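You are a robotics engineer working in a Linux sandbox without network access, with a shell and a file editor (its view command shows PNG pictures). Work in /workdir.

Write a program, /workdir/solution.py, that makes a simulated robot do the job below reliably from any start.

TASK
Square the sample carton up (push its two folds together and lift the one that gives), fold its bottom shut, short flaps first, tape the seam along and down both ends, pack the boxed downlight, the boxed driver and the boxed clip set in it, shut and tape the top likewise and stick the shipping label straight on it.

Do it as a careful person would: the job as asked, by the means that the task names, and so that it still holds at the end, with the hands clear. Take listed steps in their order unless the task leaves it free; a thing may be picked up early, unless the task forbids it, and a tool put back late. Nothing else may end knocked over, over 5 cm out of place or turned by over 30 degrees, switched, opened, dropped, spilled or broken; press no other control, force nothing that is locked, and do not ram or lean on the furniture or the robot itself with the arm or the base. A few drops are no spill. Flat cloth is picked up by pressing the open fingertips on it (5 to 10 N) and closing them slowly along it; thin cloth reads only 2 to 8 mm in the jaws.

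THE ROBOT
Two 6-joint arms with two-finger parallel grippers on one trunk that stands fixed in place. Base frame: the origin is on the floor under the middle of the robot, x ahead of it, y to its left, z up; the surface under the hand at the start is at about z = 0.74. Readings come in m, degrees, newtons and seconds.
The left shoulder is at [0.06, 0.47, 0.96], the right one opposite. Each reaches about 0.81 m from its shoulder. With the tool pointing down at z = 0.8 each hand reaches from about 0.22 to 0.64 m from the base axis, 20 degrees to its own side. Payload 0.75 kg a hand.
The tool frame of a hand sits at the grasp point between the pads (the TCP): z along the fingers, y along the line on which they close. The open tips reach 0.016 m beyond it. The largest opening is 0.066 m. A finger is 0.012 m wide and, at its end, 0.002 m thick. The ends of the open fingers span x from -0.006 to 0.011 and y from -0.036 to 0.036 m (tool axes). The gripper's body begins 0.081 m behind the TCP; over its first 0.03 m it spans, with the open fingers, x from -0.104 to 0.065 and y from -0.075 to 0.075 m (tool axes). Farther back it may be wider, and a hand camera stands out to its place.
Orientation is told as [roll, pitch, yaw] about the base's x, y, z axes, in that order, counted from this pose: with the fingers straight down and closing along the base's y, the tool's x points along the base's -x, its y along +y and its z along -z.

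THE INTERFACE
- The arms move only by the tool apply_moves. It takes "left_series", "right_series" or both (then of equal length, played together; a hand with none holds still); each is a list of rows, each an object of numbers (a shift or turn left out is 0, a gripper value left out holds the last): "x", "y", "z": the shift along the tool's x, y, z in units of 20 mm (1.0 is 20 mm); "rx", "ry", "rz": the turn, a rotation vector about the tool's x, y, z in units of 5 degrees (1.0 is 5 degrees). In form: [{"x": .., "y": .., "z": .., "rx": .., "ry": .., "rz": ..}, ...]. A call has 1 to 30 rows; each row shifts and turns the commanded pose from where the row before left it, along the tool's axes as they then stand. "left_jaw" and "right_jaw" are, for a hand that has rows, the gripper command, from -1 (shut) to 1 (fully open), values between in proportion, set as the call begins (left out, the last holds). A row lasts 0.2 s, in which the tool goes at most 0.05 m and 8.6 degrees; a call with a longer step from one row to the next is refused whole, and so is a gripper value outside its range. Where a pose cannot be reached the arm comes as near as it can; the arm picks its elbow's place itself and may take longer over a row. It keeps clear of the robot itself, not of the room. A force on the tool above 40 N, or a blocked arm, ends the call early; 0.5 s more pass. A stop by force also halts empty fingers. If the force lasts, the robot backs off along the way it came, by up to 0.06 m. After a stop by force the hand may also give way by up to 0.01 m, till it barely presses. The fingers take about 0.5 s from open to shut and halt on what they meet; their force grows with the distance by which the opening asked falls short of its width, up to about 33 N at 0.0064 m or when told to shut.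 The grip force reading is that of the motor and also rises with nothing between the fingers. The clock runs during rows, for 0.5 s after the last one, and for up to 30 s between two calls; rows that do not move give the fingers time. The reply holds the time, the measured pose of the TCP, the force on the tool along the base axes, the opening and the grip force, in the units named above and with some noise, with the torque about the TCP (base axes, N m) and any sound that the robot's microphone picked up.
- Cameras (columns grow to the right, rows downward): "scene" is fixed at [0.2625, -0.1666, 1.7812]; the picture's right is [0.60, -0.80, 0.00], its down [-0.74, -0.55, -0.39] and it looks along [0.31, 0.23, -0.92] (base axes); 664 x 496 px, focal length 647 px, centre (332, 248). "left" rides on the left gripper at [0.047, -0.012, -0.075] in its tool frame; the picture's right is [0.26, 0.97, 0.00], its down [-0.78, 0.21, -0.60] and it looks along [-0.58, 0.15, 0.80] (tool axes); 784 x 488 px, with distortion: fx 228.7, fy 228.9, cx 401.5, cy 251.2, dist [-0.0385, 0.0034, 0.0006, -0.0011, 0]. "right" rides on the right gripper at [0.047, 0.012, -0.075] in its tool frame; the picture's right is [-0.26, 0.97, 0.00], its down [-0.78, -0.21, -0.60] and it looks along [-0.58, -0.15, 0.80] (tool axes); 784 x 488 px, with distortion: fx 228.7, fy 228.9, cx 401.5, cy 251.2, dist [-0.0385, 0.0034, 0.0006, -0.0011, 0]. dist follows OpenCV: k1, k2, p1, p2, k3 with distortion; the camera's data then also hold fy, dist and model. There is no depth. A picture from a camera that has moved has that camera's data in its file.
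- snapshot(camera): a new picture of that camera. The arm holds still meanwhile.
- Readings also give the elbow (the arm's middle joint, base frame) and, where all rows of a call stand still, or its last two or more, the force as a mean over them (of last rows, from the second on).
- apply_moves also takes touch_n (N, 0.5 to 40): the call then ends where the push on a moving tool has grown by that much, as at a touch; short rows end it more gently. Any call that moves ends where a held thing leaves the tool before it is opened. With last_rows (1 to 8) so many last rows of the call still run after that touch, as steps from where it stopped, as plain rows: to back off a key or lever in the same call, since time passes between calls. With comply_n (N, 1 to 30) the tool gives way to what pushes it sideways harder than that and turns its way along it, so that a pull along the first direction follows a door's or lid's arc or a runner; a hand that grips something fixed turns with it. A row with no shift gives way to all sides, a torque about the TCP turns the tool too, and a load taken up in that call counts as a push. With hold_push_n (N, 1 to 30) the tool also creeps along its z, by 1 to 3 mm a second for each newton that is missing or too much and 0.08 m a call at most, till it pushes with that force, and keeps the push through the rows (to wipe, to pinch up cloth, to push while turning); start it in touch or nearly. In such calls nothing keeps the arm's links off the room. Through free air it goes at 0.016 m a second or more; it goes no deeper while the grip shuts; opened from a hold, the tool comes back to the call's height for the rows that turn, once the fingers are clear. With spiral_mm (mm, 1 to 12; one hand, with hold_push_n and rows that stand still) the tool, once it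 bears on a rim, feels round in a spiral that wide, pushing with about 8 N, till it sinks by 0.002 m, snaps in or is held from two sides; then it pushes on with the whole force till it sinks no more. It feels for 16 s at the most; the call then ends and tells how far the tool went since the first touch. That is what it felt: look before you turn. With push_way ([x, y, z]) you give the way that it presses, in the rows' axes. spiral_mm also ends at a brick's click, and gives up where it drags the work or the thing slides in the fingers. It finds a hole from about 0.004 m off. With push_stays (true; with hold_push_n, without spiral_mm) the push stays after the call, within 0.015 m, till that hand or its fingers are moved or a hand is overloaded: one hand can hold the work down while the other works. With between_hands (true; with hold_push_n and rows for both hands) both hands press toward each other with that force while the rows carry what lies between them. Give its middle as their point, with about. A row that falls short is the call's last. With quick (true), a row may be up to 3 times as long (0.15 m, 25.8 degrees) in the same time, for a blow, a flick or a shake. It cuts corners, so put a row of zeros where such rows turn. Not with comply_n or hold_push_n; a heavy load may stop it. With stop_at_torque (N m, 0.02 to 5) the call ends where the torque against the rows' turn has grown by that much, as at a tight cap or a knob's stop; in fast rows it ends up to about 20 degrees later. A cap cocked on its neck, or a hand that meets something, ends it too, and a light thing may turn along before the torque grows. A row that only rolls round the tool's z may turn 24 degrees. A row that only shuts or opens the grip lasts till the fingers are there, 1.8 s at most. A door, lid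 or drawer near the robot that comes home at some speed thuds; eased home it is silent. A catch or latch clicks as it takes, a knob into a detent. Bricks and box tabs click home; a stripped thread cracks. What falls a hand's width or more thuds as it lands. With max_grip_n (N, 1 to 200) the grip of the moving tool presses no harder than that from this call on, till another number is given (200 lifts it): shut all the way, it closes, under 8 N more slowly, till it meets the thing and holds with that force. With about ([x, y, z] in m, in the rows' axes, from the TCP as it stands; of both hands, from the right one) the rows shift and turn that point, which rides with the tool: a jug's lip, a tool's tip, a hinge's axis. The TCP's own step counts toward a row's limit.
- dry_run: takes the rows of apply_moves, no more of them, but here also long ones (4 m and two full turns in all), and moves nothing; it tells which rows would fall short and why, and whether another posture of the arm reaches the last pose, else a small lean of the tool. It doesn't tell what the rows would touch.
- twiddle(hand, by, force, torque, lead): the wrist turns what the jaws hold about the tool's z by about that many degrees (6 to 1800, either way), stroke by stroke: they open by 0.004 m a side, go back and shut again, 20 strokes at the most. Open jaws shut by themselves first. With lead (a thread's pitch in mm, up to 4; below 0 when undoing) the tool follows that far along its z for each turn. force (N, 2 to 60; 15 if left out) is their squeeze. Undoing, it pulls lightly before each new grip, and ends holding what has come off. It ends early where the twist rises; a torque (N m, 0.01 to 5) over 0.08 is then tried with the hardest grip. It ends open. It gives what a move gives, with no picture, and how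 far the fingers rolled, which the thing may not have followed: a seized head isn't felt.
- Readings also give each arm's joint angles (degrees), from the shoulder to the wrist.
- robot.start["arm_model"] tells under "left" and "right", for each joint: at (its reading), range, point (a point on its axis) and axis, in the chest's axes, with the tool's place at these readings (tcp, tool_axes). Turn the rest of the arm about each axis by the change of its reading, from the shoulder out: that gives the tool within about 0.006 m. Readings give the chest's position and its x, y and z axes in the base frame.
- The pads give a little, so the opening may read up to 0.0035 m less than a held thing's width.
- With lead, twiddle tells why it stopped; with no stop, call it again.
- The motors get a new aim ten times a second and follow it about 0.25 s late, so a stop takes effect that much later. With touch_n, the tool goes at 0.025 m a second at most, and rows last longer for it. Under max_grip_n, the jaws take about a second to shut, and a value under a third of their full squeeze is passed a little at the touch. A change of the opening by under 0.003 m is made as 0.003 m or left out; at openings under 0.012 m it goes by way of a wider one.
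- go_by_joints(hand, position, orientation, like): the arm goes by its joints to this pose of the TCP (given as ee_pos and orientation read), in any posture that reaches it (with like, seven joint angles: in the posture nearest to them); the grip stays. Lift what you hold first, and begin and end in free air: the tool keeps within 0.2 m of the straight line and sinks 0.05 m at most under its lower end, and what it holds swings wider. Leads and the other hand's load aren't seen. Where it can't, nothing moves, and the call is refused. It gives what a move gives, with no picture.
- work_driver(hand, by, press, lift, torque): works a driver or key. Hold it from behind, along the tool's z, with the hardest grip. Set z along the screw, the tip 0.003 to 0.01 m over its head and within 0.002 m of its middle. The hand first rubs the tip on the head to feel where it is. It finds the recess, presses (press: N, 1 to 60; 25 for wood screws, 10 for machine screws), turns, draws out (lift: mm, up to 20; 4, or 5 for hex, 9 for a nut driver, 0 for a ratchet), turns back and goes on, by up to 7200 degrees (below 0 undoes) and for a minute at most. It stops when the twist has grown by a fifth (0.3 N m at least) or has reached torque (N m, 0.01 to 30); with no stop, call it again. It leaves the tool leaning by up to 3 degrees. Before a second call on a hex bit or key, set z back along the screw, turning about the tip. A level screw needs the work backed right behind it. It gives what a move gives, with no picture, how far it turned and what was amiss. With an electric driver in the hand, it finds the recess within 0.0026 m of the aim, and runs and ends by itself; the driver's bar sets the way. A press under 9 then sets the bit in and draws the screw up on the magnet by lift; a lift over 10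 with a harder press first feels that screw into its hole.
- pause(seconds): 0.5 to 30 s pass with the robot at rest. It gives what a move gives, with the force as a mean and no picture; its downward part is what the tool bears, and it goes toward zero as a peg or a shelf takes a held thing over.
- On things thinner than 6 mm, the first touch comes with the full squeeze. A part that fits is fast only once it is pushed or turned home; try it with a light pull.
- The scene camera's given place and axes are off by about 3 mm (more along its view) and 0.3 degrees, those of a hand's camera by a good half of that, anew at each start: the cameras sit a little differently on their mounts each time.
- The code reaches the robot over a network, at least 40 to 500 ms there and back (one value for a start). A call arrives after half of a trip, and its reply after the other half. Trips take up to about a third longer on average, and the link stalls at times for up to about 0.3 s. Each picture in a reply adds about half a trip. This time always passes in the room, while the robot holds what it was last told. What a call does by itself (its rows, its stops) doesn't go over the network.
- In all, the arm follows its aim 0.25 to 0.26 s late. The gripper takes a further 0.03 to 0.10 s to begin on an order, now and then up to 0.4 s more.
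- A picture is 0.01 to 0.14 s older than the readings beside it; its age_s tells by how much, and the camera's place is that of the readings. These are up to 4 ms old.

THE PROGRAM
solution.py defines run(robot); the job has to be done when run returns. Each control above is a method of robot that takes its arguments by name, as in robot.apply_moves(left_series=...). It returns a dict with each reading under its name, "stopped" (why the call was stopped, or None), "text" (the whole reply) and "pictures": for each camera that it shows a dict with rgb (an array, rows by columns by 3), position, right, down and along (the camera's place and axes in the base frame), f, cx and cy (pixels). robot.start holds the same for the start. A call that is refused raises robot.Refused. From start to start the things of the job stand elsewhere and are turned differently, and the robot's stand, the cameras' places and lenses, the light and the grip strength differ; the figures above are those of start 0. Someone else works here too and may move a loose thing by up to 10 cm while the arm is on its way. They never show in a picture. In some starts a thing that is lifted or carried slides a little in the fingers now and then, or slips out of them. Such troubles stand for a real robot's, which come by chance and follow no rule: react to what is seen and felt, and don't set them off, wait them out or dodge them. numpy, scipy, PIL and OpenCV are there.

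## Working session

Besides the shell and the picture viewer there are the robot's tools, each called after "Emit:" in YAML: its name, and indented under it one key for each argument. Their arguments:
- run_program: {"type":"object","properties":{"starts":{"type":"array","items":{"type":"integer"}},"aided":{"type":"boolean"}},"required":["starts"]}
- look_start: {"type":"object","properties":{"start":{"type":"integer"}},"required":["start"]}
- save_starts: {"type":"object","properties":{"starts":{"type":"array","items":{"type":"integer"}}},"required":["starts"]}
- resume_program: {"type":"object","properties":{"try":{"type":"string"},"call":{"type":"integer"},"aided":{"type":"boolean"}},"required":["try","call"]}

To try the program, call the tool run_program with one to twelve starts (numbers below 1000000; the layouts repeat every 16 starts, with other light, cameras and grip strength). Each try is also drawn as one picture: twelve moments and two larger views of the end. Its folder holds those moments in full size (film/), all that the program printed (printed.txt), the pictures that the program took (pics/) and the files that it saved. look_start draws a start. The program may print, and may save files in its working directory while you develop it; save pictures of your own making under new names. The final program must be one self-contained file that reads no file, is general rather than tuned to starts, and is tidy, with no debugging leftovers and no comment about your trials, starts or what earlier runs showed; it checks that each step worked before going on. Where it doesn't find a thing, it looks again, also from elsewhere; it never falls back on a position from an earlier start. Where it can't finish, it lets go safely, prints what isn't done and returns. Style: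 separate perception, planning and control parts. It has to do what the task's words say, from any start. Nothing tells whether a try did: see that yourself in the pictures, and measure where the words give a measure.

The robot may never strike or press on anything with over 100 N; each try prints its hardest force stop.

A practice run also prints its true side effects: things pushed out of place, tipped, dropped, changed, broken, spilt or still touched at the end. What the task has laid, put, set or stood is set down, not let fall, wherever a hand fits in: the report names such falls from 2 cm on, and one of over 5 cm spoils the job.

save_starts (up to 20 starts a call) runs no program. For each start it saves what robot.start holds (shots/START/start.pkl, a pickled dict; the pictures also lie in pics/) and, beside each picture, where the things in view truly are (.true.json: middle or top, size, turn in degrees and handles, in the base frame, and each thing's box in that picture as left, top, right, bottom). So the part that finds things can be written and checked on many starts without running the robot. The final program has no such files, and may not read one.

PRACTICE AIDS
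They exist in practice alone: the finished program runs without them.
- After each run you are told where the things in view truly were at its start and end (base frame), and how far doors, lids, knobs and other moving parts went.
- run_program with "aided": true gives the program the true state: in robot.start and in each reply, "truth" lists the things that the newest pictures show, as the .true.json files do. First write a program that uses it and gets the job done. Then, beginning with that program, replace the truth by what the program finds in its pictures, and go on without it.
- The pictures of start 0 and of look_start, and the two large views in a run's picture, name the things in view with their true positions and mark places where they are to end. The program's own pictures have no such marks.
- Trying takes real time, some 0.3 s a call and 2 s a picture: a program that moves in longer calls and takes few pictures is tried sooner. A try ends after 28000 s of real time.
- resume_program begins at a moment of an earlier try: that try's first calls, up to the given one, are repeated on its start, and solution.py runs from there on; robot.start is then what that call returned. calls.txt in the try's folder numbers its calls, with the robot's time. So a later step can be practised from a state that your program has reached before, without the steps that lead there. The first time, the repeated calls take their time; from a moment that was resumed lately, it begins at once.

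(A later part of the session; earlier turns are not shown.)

```bash
cd /workdir; cat dev/src/60_job.py
```

```text
# ======================================================================================
# The job
# ======================================================================================

def columns(pairs):
    """Pairs of frames as the paths of the two hands."""
    return dict(zip(HANDS, map(list, zip(*pairs))))


def placed(frame, pairs):
    return columns([(frame @ left, frame @ right) for left, right in pairs])


class Job:
    """The steps of the job, and what is known of the things."""

    def __init__(self, robot):
        self.rig = Rig(robot)
        self.left, self.right = self.rig.left, self.rig.right
        self.carton = self.scene = self.work = self.hang = None

    def steps(self):
        return [self.learn_arms, self.make_room, self.square_up, self.stand_up, self.shut_bottom, self.tape_seam,
                self.turn_over, self.pack, self.fold_top_short_flaps, self.fold_long_flaps, self.tape_seam]

    # ---- getting about

    def park(self, *hands):
        """Takes the hands up and out to their own sides."""
        for hand in hands:
            arm = self.rig.arms[hand]
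            home = self.rig.calibration.true_tcp(hand, PARKED) @ arm.tool
            raised = arm.aim.pushing().shifted(Z * max(0.0, 1.06 - arm.aim.origin[2]))
            aside = raised.shifted((home.origin - raised.origin) * [0.5, 0.7, 0])
            paths = ([raised, home], [home]) if arm.planned[4] > 0 else ([raised, aside], [aside], [raised])
            for path in paths:
                if arm.can_follow(path):
                    self.rig.move(**{hand: path}, speed=0.24)
                    break
            self.rig.swing(hand, PARKED)

    def approach(self, hand, path, opening=None):
        """Takes a hand to the first frame of a path, high in free air, in a posture that suits all of it."""
        arm, jaws = self.rig.arms[hand], None if opening is None else {hand: opening}
        top = max(arm.aim.origin[2], path[0].origin[2])
        way = [frame.pushing().shifted(Z * (top - frame.origin[2])) for frame in (arm.aim, path[0])]
        if not arm.can_follow(way + path):
            self.park(hand)
            way = [path[0]]
            if not arm.can_follow(path):
                self.rig.swing(hand, arm.posture_for(path))
        self.rig.move(**{hand: way + path[:1]}, speed=0.24, jaws=jaws)

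    # ---- looking

    def see_flat_carton(self):
        place = find_flat_carton([self.rig.look("scene")], np.r_[self.carton.frame.origin[:2], self.carton.frame.yaw])
        if place is None:
            raise Trouble("the flat carton is not to be seen")
        self.carton = flat_carton(*place)
        DEV.carton(self, "flat")  #dev
        return place

    def see_carton(self, make, guesses, spread, cameras=("scene",)):
        """Looks for the carton near where it may be, and takes the best fit as its state."""
        views = [self.rig.look(camera) for camera in cameras]
        fit = max((fit_carton(views, make, numbers, spread, make(*numbers).frame.origin[2], self.scene.obstacles())
                   for numbers in guesses), key=lambda fit: fit.merit)
        self.carton = make(*fit.numbers)
        DEV.carton(self, "seen %d/%d doubt %s" % (fit.matched, fit.expected, fit.doubt[:4] * [1000, 1000, 1, 1]))  #dev

    def see_lying_carton(self, corners):
        ground = self.carton.ground
        self.see_carton(lying_carton, [[*ground.origin[:2], ground.yaw + 90, corner] for corner in corners], [12])

    def see_upright_carton(self, expected, cameras=("scene",), flaps=8.0):
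        def make(x, y, yaw, corner, *upper):
            return upright_carton(x, y, yaw, corner, upper, expected.lower[0] > 45)

        numbers = [*expected.frame.origin[:2], expected.frame.yaw % 360, expected.corner, *expected.upper]
        self.see_carton(make, [numbers], [3] + [flaps] * 4, cameras)

    def see_box(self, name, cameras=("scene", "left")):
        known = self.scene.boxes[name]
        box = find_box([self.rig.look(camera) for camera in cameras], name,
                       np.r_[known.frame.origin[:2], known.frame.yaw], known.floor)
        if box is None:
            raise Trouble(f"the {name} is not to be seen")
        box.frame = box.frame.turned(turn(Z, 180 * (box.frame.axes[:, 0] @ known.frame.axes[:, 0] < 0)))
        self.scene.boxes[name] = box
        DEV.things("est %s %.0f" % ((box.frame.origin * 1000).round(), box.frame.yaw), name)  #dev
        return box

    def see_gun(self):
        known = self.scene.gun
        gun = find_gun([self.rig.look("scene"), self.rig.look("right")], np.r_[known.origin[:2], known.yaw])
        if gun is None:
            raise Trouble("the tape gun is not to be seen")
        DEV.things("est %s %.0f" % ((gun.origin * 1000).round(), gun.yaw), "gun")  #dev
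        self.scene.gun = gun
        return gun

    def see_held_gun(self):
        """Looks how the gun hangs in the hand, and makes its roller the tool."""
        arm = self.right
        fit = fit_held_gun(self.rig.look("right"), self.rig.look("scene"), arm.tcp @ GUN_GRIP.inverse(), self.hang)
        DEV.log("   in hand", fit.numbers * [1e3, 1e3, 1e3, 1, 1, 1], fit.matched, fit.expected)  #dev
        if fit.share < 0.33:
            raise Trouble("the tape gun is not to be seen in the hand")
        self.hang, arm.tool = fit.numbers, gun_as_tool(fit.numbers)

    # ---- the steps

    def learn_arms(self):
        """Finds out where the hands truly are from many views of the flat carton, and finds the things."""
        rig = self.rig
        for hand in HANDS:
            rig.swing(hand, PARKED)
        views = [rig.look("scene")]
        place = find_flat_carton(views)
        for hand in HANDS:
            for pose in calibration_tour(hand, np.r_[place[:2], TABLE]):
                if rig.arms[hand].can_follow([pose]):
                    rig.move(**{hand: [pose]}, speed=0.24, jaws={hand: WIDEST})
                    views.append(rig.look(hand))
            self.park(hand)
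        place, shares = calibrate(rig.calibration, views, place)
        DEV.log("cal", place * [1000, 1000, 1], "%.2f" % min(shares), *[rig.calibration.of_arm(h)[0] for h in HANDS])  #dev
        self.carton = flat_carton(*place)
        DEV.carton(self, "flat")  #dev
        self.scene = Scene(*find_table(views), find_label(views), find_gun(views),
                           {name: find_box(views, name) for name in BOX_SIZES})
        DEV.log("table", self.scene.front, self.scene.left, self.scene.leaflet.origin * 1000)  #dev

    def make_room(self):
        """Sets the boxes aside and slides the flat carton to where both arms can open it."""
        self.work = choose_work_place(self.scene)
        start, goal = np.r_[self.carton.frame.origin[:2], self.carton.frame.yaw], choose_flat_place(self.scene, self.work)
        zone = work_zone(self.scene, [start, (start + goal) / 2, goal])
        astray = [name for name, box in self.scene.boxes.items()
                  if zone.distance(box.solids().skin()).min() < 0 or not is_handy(box, self.scene.obstacles(but=name))]
        while astray:
            moved = next((name for name in astray if self.set_aside(name, zone)), None)
            if moved:
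                astray.remove(moved)
            elif not any(self.hand_over(name) or self.draw_in(name) for name in astray):
                raise Trouble(f"the {astray[0]} cannot be set aside")
        self.park("left")
        start = self.see_flat_carton()
        if norm((start - goal) / [0.012, 0.015, 5]) > 1:
            self.slide_flat_carton(start, goal)

    def set_aside(self, name, zone):
        """Sets a box outside the zone with the left hand, if that can be done."""
        obstacles = self.scene.obstacles(but=name)
        plan = plan_transfer("left", self.scene.boxes[name], storage_places(self.scene, name, zone), obstacles)
        if plan:
            self.transfer("left", name, *plan)
        return plan is not None

    def hand_over(self, name):
        """Has the right hand lay a box on the flat carton for the left one, if that can be done."""
        box, (x, y, _) = self.scene.boxes[name], self.carton.ground.at([-0.02, 0.0, 0.0])
        spots = [lying_box(box.size, x, y, box.frame.yaw + turned, TABLE + 0.011) for turned in (0, 30, -30, 60, -60)]
        plan = plan_transfer("right", box, spots, self.scene.obstacles(but=name)) if box.floor < TABLE + 0.005 else None
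        if plan:
            self.park("left")
            self.transfer("right", name, *plan)
            self.park("right")
        return plan is not None

    def draw_in(self, name):
        """Draws a far box nearer with a fingertip on its top, if that can be done."""
        box = self.scene.boxes[name]
        plan = plan_drawing_in(box, self.scene.obstacles(but=name))
        if plan:
            tips, pull = plan
            self.approach("left", [hover_over(tips).pushing(), tips], WIDEST)
            self.rig.move(left=[tips.shifted(0.008 * Z).pushing()], settle=True)
            tips = tips.shifted(-Z * self.rig.press(-Z, left=tips)["left"])
            DEV.hands(self, "on " + name)  #dev
            self.rig.move(left=[tips.shifted(pull)], speed=0.03)
            DEV.hands(self, "drawn")  #dev
            self.rig.move(left=[hover_over(tips.shifted(pull)).pushing()])
            self.scene.boxes[name] = Box(box.frame.shifted(pull), box.size)
            if norm(self.see_box(name).frame.origin - box.frame.origin) < 0.01:
                raise Trouble(f"the {name} does not come nearer")
        return plan is not None

    def transfer(self, hand, name, grip, spot):
        """Carries a box to a spot and sets it down."""
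        self.pick_box(hand, name, grip)
        tips = spot.frame @ aligned(grip)
        self.rig.move(**{hand: [hover_over(tips), tips.shifted(0.012 * Z)]}, settle=True)
        self.rig.move(**{hand: [tips.shifted(0.001 * Z)]}, speed=0.04)
        self.rig.grip(hand, WIDEST)
        self.scene.boxes[name] = spot
        self.rig.move(**{hand: [hover_over(tips)]})
        self.see_box(name, ("scene", hand))

    def pick_box(self, hand, name, grip):
        rig = self.rig
        tips = self.scene.boxes[name].frame @ grip
        self.approach(hand, [hover_over(tips), tips], WIDEST)
        box = self.see_box(name, ("scene", hand))
        tips = box.frame @ grip
        rig.move(**{hand: [hover_over(tips), tips.shifted(-0.035 * tips.axes[:, 2])]}, settle=True)
        rig.move(**{hand: [tips]}, speed=0.06, settle=True)
        DEV.hands(self, "at " + name)  #dev
        rig.grip(hand, 0.0)
        rig.move(**{hand: [hover_over(tips)]})
        DEV.hands(self, "has " + name)  #dev
        if abs(rig.arms[hand].opening - box.size[1]) > 0.006:
            raise Trouble(f"the {name} is not in the hand")

    def slide_flat_carton(self, start, goal):
        """Presses on the flat carton near its folds and slides it."""
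        def pressing(place, up, force):
            frame = standing(*place[:2], TABLE + 0.012 + up, place[2] - 90)
            return [frame @ Frame(spot, turn(X, lean) @ DOWN, -force * Z)
                    for spot, lean in (([-0.045, 0.175, 0], -6), ([0.0, -0.11, 0], 0))]

        course = [pressing(place, 0, 8) for place in [start] + plan_slide(self.scene, start, goal)]
        above = [pressing(start, 0.08, 0), pressing(start, 0.01, 0)]
        for hand, path in columns(above + course).items():
            self.approach(hand, path, 0.0)
        self.rig.move(**columns(above[1:]), settle=True)
        lower = self.rig.press(-Z, **dict(zip(HANDS, course[0])))
        DEV.hands(self, "press %s" % lower)  #dev
        self.rig.move(**{hand: [tips.shifted(-lower[hand] * Z) for tips in path]
                         for hand, path in columns(course[1:]).items()}, speed=0.04)
        DEV.hands(self, "slid")  #dev
        self.rig.move(**columns([pressing(goal, 0.005, 0), pressing(goal, 0.08, 0)]), speed=0.06)
        self.park(*HANDS)
        self.carton = flat_carton(*goal)
        self.see_flat_carton()

    def square_up(self):
        """Opens the flat carton, and bends it past square for a while so that it springs back to square."""
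        for _ in range(5):
            if self.carton.corner > 82:
                return
            if self.carton.corner < 16:
                self.lift_fold()
            else:
                self.overbend()
            self.park(*HANDS)
            self.see_lying_carton((5, 30, 60, 90))
        raise Trouble("the carton does not stay square")

    def lift_fold(self):
        """Pushes the two folds together, lifts the one that gives, and lets it down to where it then rests."""
        rig = self.rig
        near, lift, lower = (placed(self.carton.ground, part) for part in plan_opening())
        for hand in HANDS:
            self.approach(hand, near[hand] + lift[hand], 0.0)
        rig.move(**{hand: near[hand][1:2] for hand in HANDS}, settle=True)
        rig.move(**{hand: near[hand][2:] for hand in HANDS}, speed=0.04, settle=True)
        rig.move(**lift, speed=0.025)
        DEV.peek(self, "arc")  #dev
        rig.wait(15)
        rig.move(**lower, speed=0.06)

    def overbend(self):
        rig, ground = self.rig, self.carton.ground
        near, lift = (placed(ground, part) for part in plan_straddling(self.carton.corner))
        for hand, opening in zip(HANDS, (0.0, STRADDLE - 0.004)):
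            self.approach(hand, near[hand] + lift[hand], opening)
        rig.move(**near, settle=True)
        rig.move(**lift, speed=0.035)
        DEV.peek(self, "square")  #dev
        ground = ground.shifted(ground.axes[:, 1] * ground.local(self.left.pose.origin - self.left.aim.origin + ground.origin)[1])
        tips = ground @ astride_fold(88, 0, (3.5, -14))
        ground = ground.shifted(-Z * (rig.press(-Z, right=tips)["right"] + 0.001))
        DEV.peek(self, "pressed")  #dev
        rig.move(left=[ground @ at_fold(0.2, 0.04, -43), ground @ at_fold(0.3, 0.28, -30)])
        DEV.peek(self, "free")  #dev
        there, back = ([ground @ frame for frame in part] for part in plan_overbend())
        rig.move(right=there, speed=0.03, jaws={"right": STRADDLE})
        DEV.peek(self, "over")  #dev
        rig.wait(45)
        rig.move(right=back, speed=0.06, jaws={"right": STRADDLE + 0.004})

    def tumble(self, plan):
        rig, paths = self.rig, {hand: plan.paths(hand) for hand in HANDS}
        for hand, opening in zip(HANDS, (WIDEST, 0.0)):
            self.approach(hand, sum(paths[hand], []), opening)
        for stage, speed in enumerate((0.15, 0.02, 0.06, 0.06)):
            rig.move(**{hand: paths[hand][stage] for hand in HANDS}, speed=speed, settle=stage == 0)
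            DEV.peek(self, "tumble %d" % stage)  #dev
        self.park(*HANDS)

    def stand_up(self):
        """Stands the carton on its top flaps."""
        self.tumble(plan_standing_up(self.carton, self.work))
        self.see_upright_carton(upright_carton(*self.work, 90))

    def shut_bottom(self):
        self.fold_short_flaps(156)
        self.see_upright_carton(replace(self.carton, upper=np.array([99.0, 99, 0, 0])))
        self.drag_carton(self.work, SEAM)
        self.fold_long_flaps()

    def fold_top_short_flaps(self):
        self.park("left")
        self.see_upright_carton(self.carton)
        self.drag_carton(self.work, 90)
        self.fold_short_flaps(126)
        self.see_upright_carton(replace(self.carton, upper=np.array([75.0, 75, 0, 0])))
        self.drag_carton(self.work, SEAM)

    def fold_short_flaps(self, most):
        """Folds the short flaps well past shut and keeps them so for a while, that they stay down."""
        rig = self.rig
        near, fold, away = ({hand: [self.carton.frame @ tips for tips in plan_short_flap(hand, most)[k]]
                             for hand in HANDS} for k in range(3))
        for hand in HANDS:
            self.approach(hand, near[hand] + fold[hand], 0.0)
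        rig.move(**near, settle=True)
        rig.move(**fold, speed=0.04)
        DEV.peek(self, "shorts")  #dev
        rig.wait(50)
        rig.move(**away, speed=0.08)
        self.park(*HANDS)

    def drag_carton(self, place, yaw):
        """Pinches a long flap and draws the upright carton over the table."""
        rig, start = self.rig, self.carton.frame
        goal = standing(*place, start.origin[2], yaw)
        path = first_good((plan_drag(start, goal, *pinch) for pinch in PINCHES), self.right.best_spare, 8.0)
        self.approach("right", path, 0.04)
        rig.move(right=path[1:2], speed=0.08, settle=True)
        rig.grip("right", 0.0)
        rig.move(right=path[1:-1], speed=0.04)
        DEV.peek(self, "dragged")  #dev
        rig.grip("right", 0.04)
        rig.move(right=path[-1:])
        self.park("right")
        self.see_upright_carton(replace(self.carton, frame=goal))

    def trap_short_flaps(self):
        """Short flaps that stand up would bar the long ones. The right hand holds them down while the
        left one bends its long flap over them, so far that it stays there."""
        rig, frame = self.rig, self.carton.frame
        wedge = [frame @ wedging(z) for z in (0.12, 0.04, -0.032)]
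        near = [frame @ pinching_far_flap(0, 0.07).shifted(up * Z) for up in (0.04, 0.0)]
        bend = [frame @ pinching_far_flap(angle) for angle in (0, 10, 20, 30, 42, 53, 64, 75)]
        self.approach("left", near + bend, 0.04)
        self.approach("right", wedge, WIDEST)
        rig.move(left=near[1:], right=wedge[1:2], settle=True)
        rig.move(right=wedge[2:], speed=0.03)
        DEV.peek(self, "wedged")  #dev
        rig.move(left=bend[:1], speed=0.06, settle=True)
        rig.grip("left", 0.0)
        rig.move(left=bend[:5], speed=0.03)
        DEV.peek(self, "trapped")  #dev
        rig.grip("right", 0.03)
        rig.move(right=wedge[1::-1] + [wedge[0].shifted(0.12 * frame.axes[:, 1])], speed=0.08)
        DEV.peek(self, "out")  #dev
        rig.move(left=bend[5:], speed=0.03)
        DEV.peek(self, "onward")  #dev
        rig.wait(40)
        rig.move(left=bend[:3:-1], speed=0.04)
        rig.grip("left", 0.03)
        rig.move(left=[frame @ pinching_far_flap(42, 0.07)], speed=0.06)
        self.park(*HANDS)
        self.see_upright_carton(replace(self.carton, upper=np.array([87.0, 87, 0, 36])))

    def come_to_flap(self, hand, near, fold):
        near = [self.carton.frame @ tips for tips in near]
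        self.approach(hand, near + fold, WIDEST if hand == "left" else 0.0)
        self.rig.move(**{hand: near}, settle=True)

    def fold_long_flaps(self):
        """Folds both long flaps shut, and leaves the left hand holding them."""
        rig = self.rig
        if min(self.carton.upper[SHORT]) < 91:
            self.trap_short_flaps()
            frame = self.carton.frame
            first, pairs = plan_long_flaps_in_turn()
            first, fold = [frame @ tips for tips in first], placed(frame, pairs)
            self.come_to_flap("left", way_to_flap(on_far_flap, 25), first + fold["left"])
            rig.move(left=first + fold["left"][:1], speed=0.03)
            DEV.peek(self, "first")  #dev
        else:
            frame = self.carton.frame
            fold = placed(frame, plan_long_flaps())
            self.come_to_flap("left", way_to_flap(on_far_flap), fold["left"])
        self.come_to_flap("right", way_to_flap(on_near_flap), fold["right"])
        for a, b in ((0, 3), (3, 5), (5, 7), (7, 9), (9, 11)):
            rig.move(**{hand: fold[hand][a:b] for hand in HANDS}, speed=0.03)
            DEV.peek(self, "longs")  #dev
        rig.press(-Z, left=frame @ holding_seam(13))
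        rig.move(right=[self.right.aim.pushing().shifted(frame.axes @ [-0.03, 0.09, 0.09])])
        self.park("right")
        self.see_upright_carton(replace(self.carton, upper=np.full(4, 90.0)), flaps=2.0)
        DEV.hands(self, "held")  #dev

    def turn_over(self):
        self.see_upright_carton(self.carton, flaps=2.0)
        goal = upright_carton(*choose_packing_place(self.scene), 180, closed_below=True)
        self.tumble(plan_flip(self.carton, goal))
        self.see_upright_carton(goal, flaps=3.0)

    def pack(self):
        for name in BOX_SIZES:
            self.pack_box(name)

    def pack_box(self, name):
        rig, box = self.rig, self.scene.boxes[name]
        plan = plan_packing(box, name, self.carton, self.scene.obstacles(but=name) + self.carton.solids())
        if plan is None:
            raise OutOfReach(f"the {name} cannot be taken so that it goes into the carton")
        grip, turned = plan
        self.pick_box("left", name, grip)
        rig.move(left=[over_carton(self.left.aim)])
        self.see_upright_carton(self.carton, flaps=3.0)
        way_in = plan_way_in(self.carton, berth(self.carton, name, turned) @ grip)
        rig.move(left=carrying("left", self.left.aim, way_in[0]))
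        rig.move(left=way_in[1:2], speed=0.06, settle=True)
        DEV.peek(self, "entering")  #dev
        rig.move(left=way_in[2:], speed=0.04)
        DEV.peek(self, "in")  #dev
        rig.grip("left", box.size[1] + 0.007)
        rig.move(left=way_in[2:3], speed=0.05)
        DEV.peek(self, "set", name)  #dev
        if name == "downlight":
            shove = plan_shoving(self.carton, way_in[-1])
            rig.move(left=shove[:1], speed=0.05)
            rig.move(left=shove[1:], speed=0.04, jaws={"left": 0.0})
            DEV.peek(self, "shoved", name)  #dev
            way_in = plan_way_in(self.carton, shove[-1])
        rig.move(left=way_in[1::-1], speed=0.08)
        del self.scene.boxes[name]
        DEV.peek(self, "packed", "boxed", hands=False)  #dev

    def plan_gun_lift(self):
        def spare(lift):
            path = lift.taking()
            return max((self.right.spare(path, joints) for joints in self.right.postures(path[0])[1:]), default=0.0)

        lifts = (GunLift(self.scene.gun, *lean, sweep) for lean in GUN_LEANS for sweep in GUN_SWEEPS)
        lift = first_good(lifts, spare, 6.0)
        DEV.log("   lift", lift.lean, lift.pitch, lift.sweep, spare(lift))  #dev
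        if spare(lift) < 1:
            raise OutOfReach("the tape gun lies out of reach")
        return lift

    def take_gun(self):
        """Takes the gun by its handle, with the wrist flipped; gives the way that it came."""
        rig, arm = self.rig, self.right
        rig.swing("right", arm.postures(self.plan_gun_lift().grip(0.13))[1])
        rig.grip("right", WIDEST)
        self.see_gun()
        lift = self.plan_gun_lift()
        rig.move(right=[lift.grip(0.13), lift.grip(0.06)], settle=True)
        rig.move(right=[lift.grip()], speed=0.06, settle=True)
        rig.grip("right", 0.0)
        self.hang, arm.tool = lift.hang, gun_as_tool(lift.hang, 90)
        arm.weight, arm.weight_centre = GUN_WEIGHT, GUN_GRIP.local(GUN_BALANCE)
        rig.move(right=lift.rollers(), speed=0.1)
        self.see_held_gun()
        return lift

    def put_gun_back(self, lift):
        rig, arm = self.rig, self.right
        self.see_held_gun()
        DEV.gun(self, "back")  #dev
        arm.tool = FINGERTIP
        ways = ((replace(lift, sweep=sweep, lean=lift.lean + more), share)
                for share in (1.0, 0.6, 0.2) for more in (0, 4) for sweep in GUN_SWEEPS)
        lift, share = first_good(ways, lambda way: arm.spare(way[0].laying(self.hang, way[1])), 4.0)
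        path = lift.laying(self.hang, share)
        DEV.log("   lay", lift.lean, lift.sweep, share, arm.spare(path))  #dev
        rig.move(right=path[:2], settle=True)
        rig.move(right=path[2:], speed=0.06)
        DEV.peek(self, "down", "gun")  #dev
        arm.weight = 0.0
        rig.move(right=[arm.aim] * 2)
        rig.grip("right", WIDEST)
        rig.move(right=[arm.aim.shifted(0.13 * Z).turned(turn(lift.gun.axes[:, 0], 6) @ turn(lift.gun.axes[:, 1], -6))])
        DEV.peek(self, "laid", "gun", hands=False)  #dev

    def tape_wall(self, end):
        """Runs the roller along an end wall, and presses harder wherever the tape is not heard to unroll."""
        rig, stops = self.rig, WALL_STOPS[end]
        for drift in WALL_DRIFTS[end]:
            self.see_held_gun()
            frame, pry = self.carton.frame @ Frame(-drift * Y), 9
            z = min(stops[0], -0.012)
            rig.move(right=[frame @ on_wall(end, z, gap=0.008)], speed=0.05, settle=True)
            DEV.gun(self, "ready")  #dev
            rig.heard.clear()
            rig.move(right=[frame @ on_wall(end, z, 0, 4.5)], speed=0.04)
            for count, z in enumerate(stops, 1):
                for pry in range(pry, 25, 3):
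                    rig.move(right=[frame @ on_wall(end, z, pry, 4.5)] * 2, speed=0.03)
                    DEV.gun(self, "z %.0f pry %d" % (z * 1000, pry))  #dev
                    if rig.times_heard("rip") >= count:
                        break
                if not rig.times_heard("rip"):
                    break
                pry = max(pry, 15)
            rig.move(right=[frame @ on_wall(end, z, pry / 3, gap=0.01)], speed=0.05)
            self.see_held_gun()
            if rig.times_heard("rip"):
                return
        raise Trouble("the tape does not take")

    def tape_top(self):
        """Runs the roller along the seam. The left hand gives way to it once the tape holds the flaps."""
        rig, arm, frame = self.rig, self.right, self.carton.frame
        rig.move(right=[frame @ on_top(-END - 0.012, gap=0.012, slope=95), frame @ on_top(0.014 - END, gap=0.012)], speed=0.08)
        self.see_held_gun()
        rig.move(right=[frame @ on_top(0.014 - END, gap=0.008)], speed=0.05, settle=True)
        DEV.gun(self, "over top")  #dev
        seam = frame.shifted(-Z * rig.press(-Z, right=frame @ on_top(0.014 - END, 9))["right"])
        DEV.gun(self, "on top")  #dev
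        rig.move(right=[seam @ on_top(-0.04, 9)], speed=0.03)
        DEV.gun(self, "third")  #dev
        rig.move(left=[frame @ holding_seam(0).shifted([0.01, 0, 0.02]), frame @ holding_aside(up=0.02)], settle=True)
        DEV.peek(self, "left off", hands=False)  #dev
        rig.press(-Z, left=frame @ holding_aside(8))
        rig.move(right=[seam @ on_top(END - 0.04, 9)], speed=0.03)
        height = arm.aim.origin[2]
        self.see_held_gun()
        DEV.gun(self, "near end")  #dev
        seam = seam.shifted(Z * (arm.aim.origin[2] - height))
        rig.move(right=[seam @ on_top(END - 0.002, 9)], speed=0.03)
        DEV.gun(self, "end")  #dev
        rig.move(right=[frame @ on_top(END - 0.002, gap=0.01)], speed=0.05)

    def tape_seam(self):
        """Tapes the shut flaps that the left hand holds: up one end, along the seam and down the other end."""
        rig, frame = self.rig, self.carton.frame
        lift = self.take_gun()
        rig.move(right=[frame @ on_wall(-1, z, gap=gap) for z, gap in ((0.03, 0.04), (-0.045, 0.015))])
        self.tape_wall(-1)
        self.tape_top()
        rig.move(left=[self.left.aim.pushing(-18 * Z)], speed=0.03)
        rig.move(right=[frame @ on_wall(1, z, gap=gap) for z, gap in ((0.018, 0.0), (0.0, 0.01))], speed=0.08)
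        self.tape_wall(1)
        away = [frame @ roller for roller in plan_leaving_seam()]
        rig.move(right=away[:1], speed=0.08)
        DEV.gun(self, "away")  #dev
        rig.move(left=[frame @ holding_aside(up=up) for up in (0.0, 0.06)])
        self.park("left")
        rig.move(right=away[1:])
        self.put_gun_back(lift)
        self.park("right")


def run(robot):
    job = Job(robot)
    for step in job.steps():
        step()
```

```bash
cd /workdir; cat dev/src/10_geometry.py dev/src/20_shapes.py dev/src/40_planning.py
```

```text
"""Squares up the sample carton, shuts and tapes it round the three boxes, and labels it.

The parts, in this order: geometry, the robot's and the things' shapes, perception, planning,
control, and the steps of the job. Units are metres, degrees, newtons and seconds.
"""
import itertools
import math
from dataclasses import dataclass, field, replace

import cv2
import numpy as np
from scipy.ndimage import map_coordinates
from scipy.optimize import least_squares
from scipy.spatial.transform import Rotation


class Trouble(Exception):
    """A step cannot go on as planned."""


class OutOfReach(Trouble):
    """An arm cannot take a pose or follow a path."""


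# ======================================================================================
# Geometry
# ======================================================================================

X, Y, Z = np.eye(3)
ZERO = np.zeros(3)
TABLE = 0.74


def sin(angle):
    return math.sin(math.radians(angle))


def cos(angle):
    return math.cos(math.radians(angle))


def norm(vector):
    return float(np.linalg.norm(vector))


def unit(vector):
    return np.asarray(vector, float) / norm(vector)


def cross(a, b):
    return np.array([a[1] * b[2] - a[2] * b[1], a[2] * b[0] - a[0] * b[2], a[0] * b[1] - a[1] * b[0]])


def wrap(angle, period=360.0):
    return (angle + period / 2) % period - period / 2


def bearing(vector):
    return math.degrees(math.atan2(vector[1], vector[0]))


def level(angle):
    """The horizontal direction with this bearing."""
    return np.array([cos(angle), sin(angle), 0.0])


def turn(axis, angle):
    """The rotation by an angle about a unit axis."""
    x, y, z = axis
    k = np.array([[0, -z, y], [z, 0, -x], [-y, x, 0]])
    return np.eye(3) + sin(angle) * k + (1 - cos(angle)) * k @ k


def spin(vector):
    """The rotation that a rotation vector stands for."""
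    angle = norm(vector)
    return turn(np.asarray(vector) / angle, angle) if angle > 1e-9 else np.eye(3)


def rotvec(rotation):
    return Rotation.from_matrix(rotation).as_rotvec(degrees=True)


def axes_along(z, x):
    """Axes with this z, and with an x as near to the given one as can be."""
    z = unit(z)
    y = unit(cross(z, x))
    return np.column_stack([cross(y, z), y, z])


class Frame:
    """A place with axes (as columns). As a hand's aim it may carry a force and a torque to exert."""

    def __init__(self, origin=ZERO, axes=np.eye(3), push=ZERO, twist=ZERO):
        self.origin, self.axes = np.array(origin, float), np.array(axes, float)
        self.push, self.twist = np.array(push, float), np.array(twist, float)

    def __matmul__(self, inner):
        return Frame(self.at(inner.origin), self.axes @ inner.axes, self.axes @ inner.push, self.axes @ inner.twist)

    @property
    def yaw(self):
        return bearing(self.axes[:, 0])

    def at(self, local):
        return self.origin + np.asarray(local, float) @ self.axes.T

    def local(self, point):
        return (np.asarray(point, float) - self.origin) @ self.axes

    def inverse(self):
        return Frame(-self.origin @ self.axes, self.axes.T)

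    def shifted(self, shift):
        return Frame(self.origin + shift, self.axes, self.push, self.twist)

    def turned(self, rotation):
        return Frame(self.origin, rotation @ self.axes, self.push, self.twist)

    def nudged(self, change):
        """Shifted by the first three numbers and turned by the last three."""
        return self.shifted(change[:3]).turned(spin(change[3:]))

    def pushing(self, push=ZERO, twist=ZERO):
        return Frame(self.origin, self.axes, push, twist)

    def offset_to(self, other):
        return np.r_[other.origin - self.origin, rotvec(other.axes @ self.axes.T)]

    def blend(self, other, share):
        return self.nudged(share * self.offset_to(other)).pushing(
            self.push + share * (other.push - self.push), self.twist + share * (other.twist - self.twist))


def standing(x, y, z, yaw):
    return Frame([x, y, z], turn(Z, yaw))


class Solids:
    """A set of blocks, each given as its centre, its axes and its half sizes."""

    def __init__(self, blocks):
        self.centres, self.axes, self.halves = (np.array(part, float) for part in zip(*blocks))

    def __add__(self, other):
        return Solids(self.blocks() + other.blocks())

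    def blocks(self):
        return list(zip(self.centres, self.axes, self.halves))

    def placed(self, frame):
        return Solids(zip(frame.at(self.centres), frame.axes @ self.axes, self.halves))

    def points(self, which, local):
        """Points given by a block's number and by coordinates from -1 to 1 within it."""
        return self.centres[which] + np.einsum("nij,nj->ni", self.axes[which], local * self.halves[which])

    def skin(self, spacing=0.02):
        """Points spread over the blocks' faces."""
        points = []
        for centre, axes, half in self.blocks():
            grid = np.array(list(itertools.product(*(np.linspace(-1, 1, int(2 * h / spacing) + 2) for h in half))))
            points.append(centre + (grid[np.abs(grid).max(1) == 1] * half) @ axes.T)
        return np.vstack(points)

    def distance(self, points):
        """How far each point is from the nearest block; below zero inside one."""
        beyond = np.abs(np.einsum("nbi,bij->nbj", points[:, None] - self.centres, self.axes)) - self.halves
        return (np.linalg.norm(np.maximum(beyond, 0), axis=2) + np.minimum(beyond.max(2), 0)).min(1)

    def hits(self, eye, rays):
        """How far each ray from the eye goes till it meets a block; infinite where it meets none."""
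        start = np.einsum("bij,bi->bj", self.axes, eye - self.centres)
        way = np.einsum("bij,ni->nbj", self.axes, rays)
        way = np.where(np.abs(way) < 1e-12, 1e-12, way)
        a, b = (-self.halves - start) / way, (self.halves - start) / way
        near, far = np.minimum(a, b).max(2), np.maximum(a, b).min(2)
        return np.where((near < far) & (near > 0), near, np.inf).min(1)

    def outline(self, eye, spacing, gap):
        """Samples of the outline seen from the eye, as arguments for points(), and the way out at each.

        Spacing and gap are angles of view, in radians; a slit narrower than the gap is no outline.
        """
        which, local, outward = [], [np.zeros((0, 3))], []
        for n, (centre, axes, half) in enumerate(self.blocks()):
            e = (eye - centre) @ axes
            for k, si, sj in itertools.product(range(3), (-1, 1), (-1, 1)):
                i, j = (k + 1) % 3, (k + 2) % 3
                count = int(2 * half[k] / (spacing * max(norm(e), 0.1)))
                if count and (si * e[i] > half[i]) != (sj * e[j] > half[j]):
                    u = np.zeros((count, 3))
                    u[:, i], u[:, j], u[:, k] = si, sj, (2 * np.arange(count) + 1) / count - 1
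                    out = cross(u[0] * half - e, np.eye(3)[k])
                    which += [n] * count
                    local.append(u)
                    outward += [axes @ unit(out * math.copysign(1, out[i] * si + out[j] * sj))] * count
        which, local, outward = np.array(which, int), np.vstack(local), np.reshape(outward, (-1, 3))
        rays = self.points(which, local) - eye
        rays /= np.linalg.norm(rays, axis=1)[:, None]
        free = np.all([np.isinf(self.hits(eye, rays + k * gap * outward)) for k in (0.15, 1.0, 2.5)], axis=0)
        return which[free], local[free], outward[free]


def block(low, high):
    low, high = np.array(low, float), np.array(high, float)
    return (low + high) / 2, np.eye(3), (high - low) / 2


def disc(x, y, radius, low, high, count=8):
    """An upright cylinder, as blocks that make a polygon."""
    half = [radius, radius * math.tan(math.pi / 2 / count), (high - low) / 2]
    return [([x, y, (low + high) / 2], turn(Z, 180 * k / count), half) for k in range(count)]


# ======================================================================================
# The robot's shape
# ======================================================================================

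HANDS = ("left", "right")
SIDE = {"left": 1.0, "right": -1.0}
DOWN = np.diag([-1.0, 1.0, -1.0])
UPPER_ARM, FOREARM, WRIST_TO_TCP = np.array([0.0595, 0.0, 0.3]), 0.3, 0.2
JOINT_RANGES = np.array([[-175, 175], [-104, 70], [24, 178], [-175, 175], [-105, 126], [-175, 175]], float)
WIDEST = 0.066
FINGERTIP = Frame([0.0, 0.0, 0.015])


def leaning(toward, lean, yaw=0.0):
    """The axes of a hand that points down, is turned by the yaw, and leans its body toward a bearing."""
    return turn(level(toward + 90), lean) @ turn(Z, yaw) @ DOWN


def shoulder(hand):
    return np.array([0.06, 0.47 * SIDE[hand], 0.96])


class Posture:
    """Where an arm's parts are at given joint angles."""

    def __init__(self, hand, joints):
        s = SIDE[hand]
        waist = turn(Z, -s * joints[0])
        forearm = waist @ turn(Y, joints[1] + joints[2])
        rolled = forearm @ turn(Z, -s * joints[3])
        axes = rolled @ turn(Y, joints[4]) @ turn(Z, -s * joints[5])
        self.shoulder = shoulder(hand)
        self.elbow = self.shoulder + waist @ turn(Y, joints[1]) @ UPPER_ARM
        self.wrist = self.elbow + FOREARM * forearm[:, 2]
        self.tcp = Frame(self.wrist + WRIST_TO_TCP * axes[:, 2], axes)
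        self.hinges = np.array([-s * Z, waist[:, 1], waist[:, 1], -s * forearm[:, 2], rolled[:, 1], -s * axes[:, 2]])

    def jacobian(self, point):
        """How a point of the hand shifts and turns for a radian of each joint."""
        pivots = np.array([self.shoulder] * 2 + [self.elbow] + [self.wrist] * 3)
        return np.vstack([np.cross(self.hinges, point - pivots).T, self.hinges.T])


def joint_solutions(hand, tcp):
    """The joint angles that give this pose, one set for each way of bending the wrist."""
    s, upper = SIDE[hand], norm(UPPER_ARM)
    wrist = tcp.at([0, 0, -WRIST_TO_TCP]) - shoulder(hand)
    span = norm(wrist)
    if not 0.05 < span < upper + FOREARM:
        return []
    crook = math.degrees(math.atan2(UPPER_ARM[0], UPPER_ARM[2]))
    lift = math.degrees(math.atan2(norm(wrist[:2]), wrist[2])
                        - math.acos((upper ** 2 + span ** 2 - FOREARM ** 2) / (2 * upper * span))) - crook
    bend = 180 + crook - math.degrees(math.acos((upper ** 2 + FOREARM ** 2 - span ** 2) / (2 * upper * FOREARM)))
    m = (turn(Z, bearing(wrist)) @ turn(Y, lift + bend)).T @ tcp.axes
    nod, roll, last = math.degrees(math.acos(np.clip(m[2, 2], -1, 1))), bearing(m[:, 2]), bearing([-m[2, 0], m[2, 1]])
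    return [np.array([-s * bearing(wrist), lift, bend, wrap(flip - s * roll), sign * nod, wrap(flip - s * last)])
            for flip, sign in ((0, 1), (180, -1))]


def joint_margin(joints):
    return float(min((joints - JOINT_RANGES[:, 0]).min(), (JOINT_RANGES[:, 1] - joints).min()))


def hand_solids(opening):
    """The hand in its tool frame: fingers, rail, body, cameras and wrist."""
    blocks = [block([-0.027, -0.077, -0.103], [0.027, 0.077, -0.078]),
              block([-0.043, -0.02, -0.14], [0.01, 0.02, -0.1]),
              block([-0.12, -0.028, -0.143], [-0.06, 0.028, -0.1]),
              block([0.04, -0.025, -0.098], [0.064, 0.025, -0.076]),
              block([-0.04, -0.04, -0.23], [0.04, 0.04, -0.14])]
    for side, (low, high, wide, thick) in itertools.product(
            (-1, 1), ((0.005, 0.015, 0.007, 0.005), (-0.01, 0.005, 0.011, 0.01),
                      (-0.03, -0.01, 0.018, 0.017), (-0.078, -0.03, 0.028, 0.027))):
        blocks.append(([0, side * (opening + thick) / 2, (low + high) / 2], np.eye(3),
                       [wide, thick / 2, (high - low) / 2]))
    return Solids(blocks)


def arm_solids(hand, joints, opening):
    posture = Posture(hand, joints)
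    links = [((a + b) / 2, axes_along(b - a, posture.hinges[1]), [thick, thick, norm(b - a) / 2])
             for a, b, thick in ((posture.shoulder, posture.elbow, 0.045), (posture.elbow, posture.wrist, 0.035))]
    return hand_solids(opening).placed(posture.tcp) + Solids(links)


# ======================================================================================
# The things' shapes
# ======================================================================================

LENGTH, WIDTH, BOARD, FLAP, FLAP_INSET = 0.24, 0.17, 0.0035, 0.086, 0.003
SHORT_HINGE, LONG_HINGE = 0.047, 0.0505
LID = LONG_HINGE + BOARD
SHORT, LONG = slice(0, 2), slice(2, 4)


@dataclass
class Carton:
    """The carton about its middle: x along its length, y along its width, z toward its upper end.

    Flaps are counted +x, -x (short) and +y, -y (long); each has an angle from 0 (in line with its
    wall) to 90 (shut). The corner angle is 90 when the carton is square and near 0 when it is flat.
    """
    frame: Frame
    corner: float = 90.0
    upper: np.ndarray = field(default_factory=lambda: np.zeros(4))
    lower: np.ndarray = field(default_factory=lambda: np.zeros(4))

    @property
    def ground(self):
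        """For a carton that lies: the frame under the middle of its lowest wall, y along its length."""
        middle = self.frame.at(self.walls()[3][0])
        return standing(*middle[:2], TABLE, self.frame.yaw - 90)

    def walls(self):
        """For each wall: the middle of its inner face, its outward normal, length and half height."""
        slant = np.array([-cos(self.corner), sin(self.corner), 0.0])
        end = cross(slant, Z)
        return [(X * LENGTH / 2, end, WIDTH, SHORT_HINGE), (-X * LENGTH / 2, -end, WIDTH, SHORT_HINGE),
                (slant * WIDTH / 2, Y, LENGTH, LONG_HINGE), (-slant * WIDTH / 2, -Y, LENGTH, LONG_HINGE)]

    def solids(self):
        blocks = []
        for (middle, out, length, height), upper, lower in zip(self.walls(), self.upper, self.lower):
            along = cross(Z, out)
            blocks.append((middle + out * BOARD / 2, np.column_stack([out, along, Z]),
                           [BOARD / 2, length / 2, LONG_HINGE]))
            for up, angle in ((Z, upper), (-Z, lower)):
                way, face = up * cos(angle) - out * sin(angle), out * cos(angle) + up * sin(angle)
                blocks.append((middle + up * height + way * FLAP / 2 + face * BOARD / 2,
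                               np.column_stack([face, along, way]), [BOARD / 2, length / 2 - FLAP_INSET, FLAP / 2]))
        return Solids(blocks).placed(self.frame)


def lying_carton(x, y, yaw, corner):
    """The carton on a long wall, with that wall's middle at x, y and the length along the yaw."""
    axes = np.column_stack([level(yaw), Z, cross(level(yaw), Z)])
    middle = Frame([x, y, TABLE + BOARD], axes).at(np.array([-cos(corner), sin(corner), 0]) * WIDTH / 2)
    return Carton(Frame(middle, axes), corner)


def flat_carton(x, y, yaw):
    """The carton as it comes, folded flat, with its middle at x, y."""
    return lying_carton(*(np.array([x, y]) + level(yaw)[:2] * WIDTH / 2), yaw, 2.0)


def upright_carton(x, y, yaw, corner=90.0, upper=(0, 0, 0, 0), closed_below=False):
    """The carton on end: on the edges of its lower flaps, or on these flaps shut."""
    height = TABLE + (LID if closed_below else LONG_HINGE + FLAP)
    return Carton(standing(x, y, height, yaw), corner, np.array(upper, float), np.full(4, 90.0 * closed_below))


BOX_SIZES = {"downlight": (0.165, 0.055, 0.042), "driver": (0.12, 0.046, 0.032), "clip set": (0.075, 0.05, 0.03)}


@dataclass
class Box:
    """A box about its middle, x along its length; its size is given as it lies."""
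    frame: Frame
    size: np.ndarray

    @property
    def floor(self):
        return self.frame.origin[2] - self.size[2] / 2

    def solids(self):
        return Solids([(self.frame.origin, self.frame.axes, self.size / 2)])


def lying_box(size, x, y, yaw, floor=TABLE):
    return Box(standing(x, y, floor + size[2] / 2, yaw), np.array(size))


# The tape gun about the middle of its bulk: x from handle to roller, y toward the roll, z across the tape.
GUN_HALF_WIDTH = 0.029
GUN_GRIP = Frame([-0.05, -0.0162, -0.008], turn(Z, 180) @ DOWN)
ROLLER, ROLLER_RADIUS = np.array([0.1425, -0.0515, 0.0]), 0.011
ROLL, ROLL_RADIUS, HUB_RADIUS, TAPE_HALF = (0.0365, 0.0102), 0.053, 0.036, 0.025
GUN_HANDLE = Solids([block([-0.152, -0.0264, -0.0147], [-0.024, -0.006, 0.0147])])
GUN_HUBS = [Solids(disc(*ROLL, HUB_RADIUS, z - 0.0005, z + 0.0005, 12)) for z in (TAPE_HALF, -TAPE_HALF)]
GUN_ROLL = Solids(disc(*ROLL, ROLL_RADIUS, -TAPE_HALF, TAPE_HALF, 12))
GUN_TAPE = GUN_ROLL + Solids(disc(*ROLLER[:2], ROLLER_RADIUS, -TAPE_HALF, TAPE_HALF, 4) + [
    ([0.114, -0.0002, 0.0], turn(Z, -50.2), [0.0576, 0.0003, TAPE_HALF])])
GUN_BULK = GUN_HANDLE + GUN_ROLL + Solids([block([-0.03, -0.03, -0.029], [0.09, 0.01, 0.025]),
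                                           block([0.09, -0.063, -0.029], [0.154, -0.015, 0.027])])


def hanging(slip):
    """The gun against where it would be if ideally held, after a shift and a turn about the grip."""
    return Frame(GUN_GRIP.origin).nudged(slip) @ Frame(-GUN_GRIP.origin)


def lying_gun(x, y, yaw, over=False):
    return Frame([x, y, TABLE + GUN_HALF_WIDTH], turn(Z, yaw) @ turn(X, 180 * over))


# The label about its middle, x pointing along it toward its feeder.
LABEL_HALF = np.array([0.057, 0.038, 0.0002])
LABEL = Solids([block(-LABEL_HALF, LABEL_HALF)])
FEEDER_HEIGHT = 0.075
FEEDER = Solids([block([-0.034, -0.06, -FEEDER_HEIGHT], [0.086, 0.06, 0.0])])

# The leaflet about the middle of its foot; it leans back along x.
LEAFLET_HALF = 0.21
LEAFLET = Solids([block([0.0, -LEAFLET_HALF, 0.0], [0.05, LEAFLET_HALF, 0.32])]).placed(Frame(axes=turn(Y, 33)))


# ======================================================================================
# Planning: paths and postures
# ======================================================================================

PARKED = np.array([-7.0, -21.0, 100.0, 0.0, 101.0, -7.0])
CAMERA_PLACE = np.array([0.047, 0.0, -0.075])


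def densify(paths, step, swing=6.0):
    """Paths of equally many frames, cut alike into short steps. Their first frames are left out."""
    dense = [[] for _ in paths]
    for legs in zip(*(zip(path, path[1:]) for path in paths)):
        count = 1
        for a, b in legs:
            offset = a.offset_to(b)
            count = max(count, math.ceil(max(norm(offset[:3]) / step, norm(offset[3:]) / swing,
                                             norm(b.push - a.push) / 3, norm(b.twist - a.twist) / 0.2) - 1e-6))
        for frames, (a, b) in zip(dense, legs):
            frames += [a.blend(b, k / count) for k in range(1, count + 1)]
    return dense


def trace(hand, joints, tcps, margin=1.0):
    """The joint angles with which an arm follows closely spaced poses without a leap."""
    course = []
    for tcp in tcps:
        steps = [wrap(solution - joints) for solution in joint_solutions(hand, tcp)]
        if not steps:
            raise OutOfReach(f"the {hand} arm is too short to reach {np.round(tcp.origin, 2)}")
        step = min(steps, key=norm)
        joints = joints + step
        if joint_margin(joints) < margin or np.abs(step).max() > 60:
            raise OutOfReach(f"the {hand} arm's joints cannot follow at {np.round(tcp.origin, 2)}: {joints.round()}")
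        course.append(joints)
    return course


def first_good(options, merit, enough):
    """The first option with enough merit, or else the best."""
    rated = []
    for option in options:
        rated.append((merit(option), option))
        if rated[-1][0] >= enough:
            break
    return max(rated, key=lambda pair: pair[0])[1]


def peering(eye, target, side):
    """The fingertip's frame with which the hand's camera, standing out to one side, sees the target."""
    axes = axes_along(np.asarray(target) - eye, level(side)) @ turn(Y, 12)
    return Frame(eye - axes @ CAMERA_PLACE, axes) @ FINGERTIP


def calibration_tour(hand, target):
    """Poses that look at the target from many sides and with many turns of the wrist."""
    s = SIDE[hand]
    y = max(s * target[1], -0.06)
    stops = [(0.30, 0.42, 1.08, 30), (0.44, 0.34, 1.05, 75), (0.44, 0.12, 1.10, 110), (0.28, 0.10, 1.09, 60),
             (0.22, 0.26, 1.06, 0), (0.34, 0.13, 1.08, -30), (0.48, 0.30, 1.09, -75), (0.30, 0.18, 1.12, -130),
             (0.40, 0.44, 1.08, -110)]
    return [peering(np.array([x, s * (y + aside), z]), target, 180 + s * roll) for x, aside, z, roll in stops]
```

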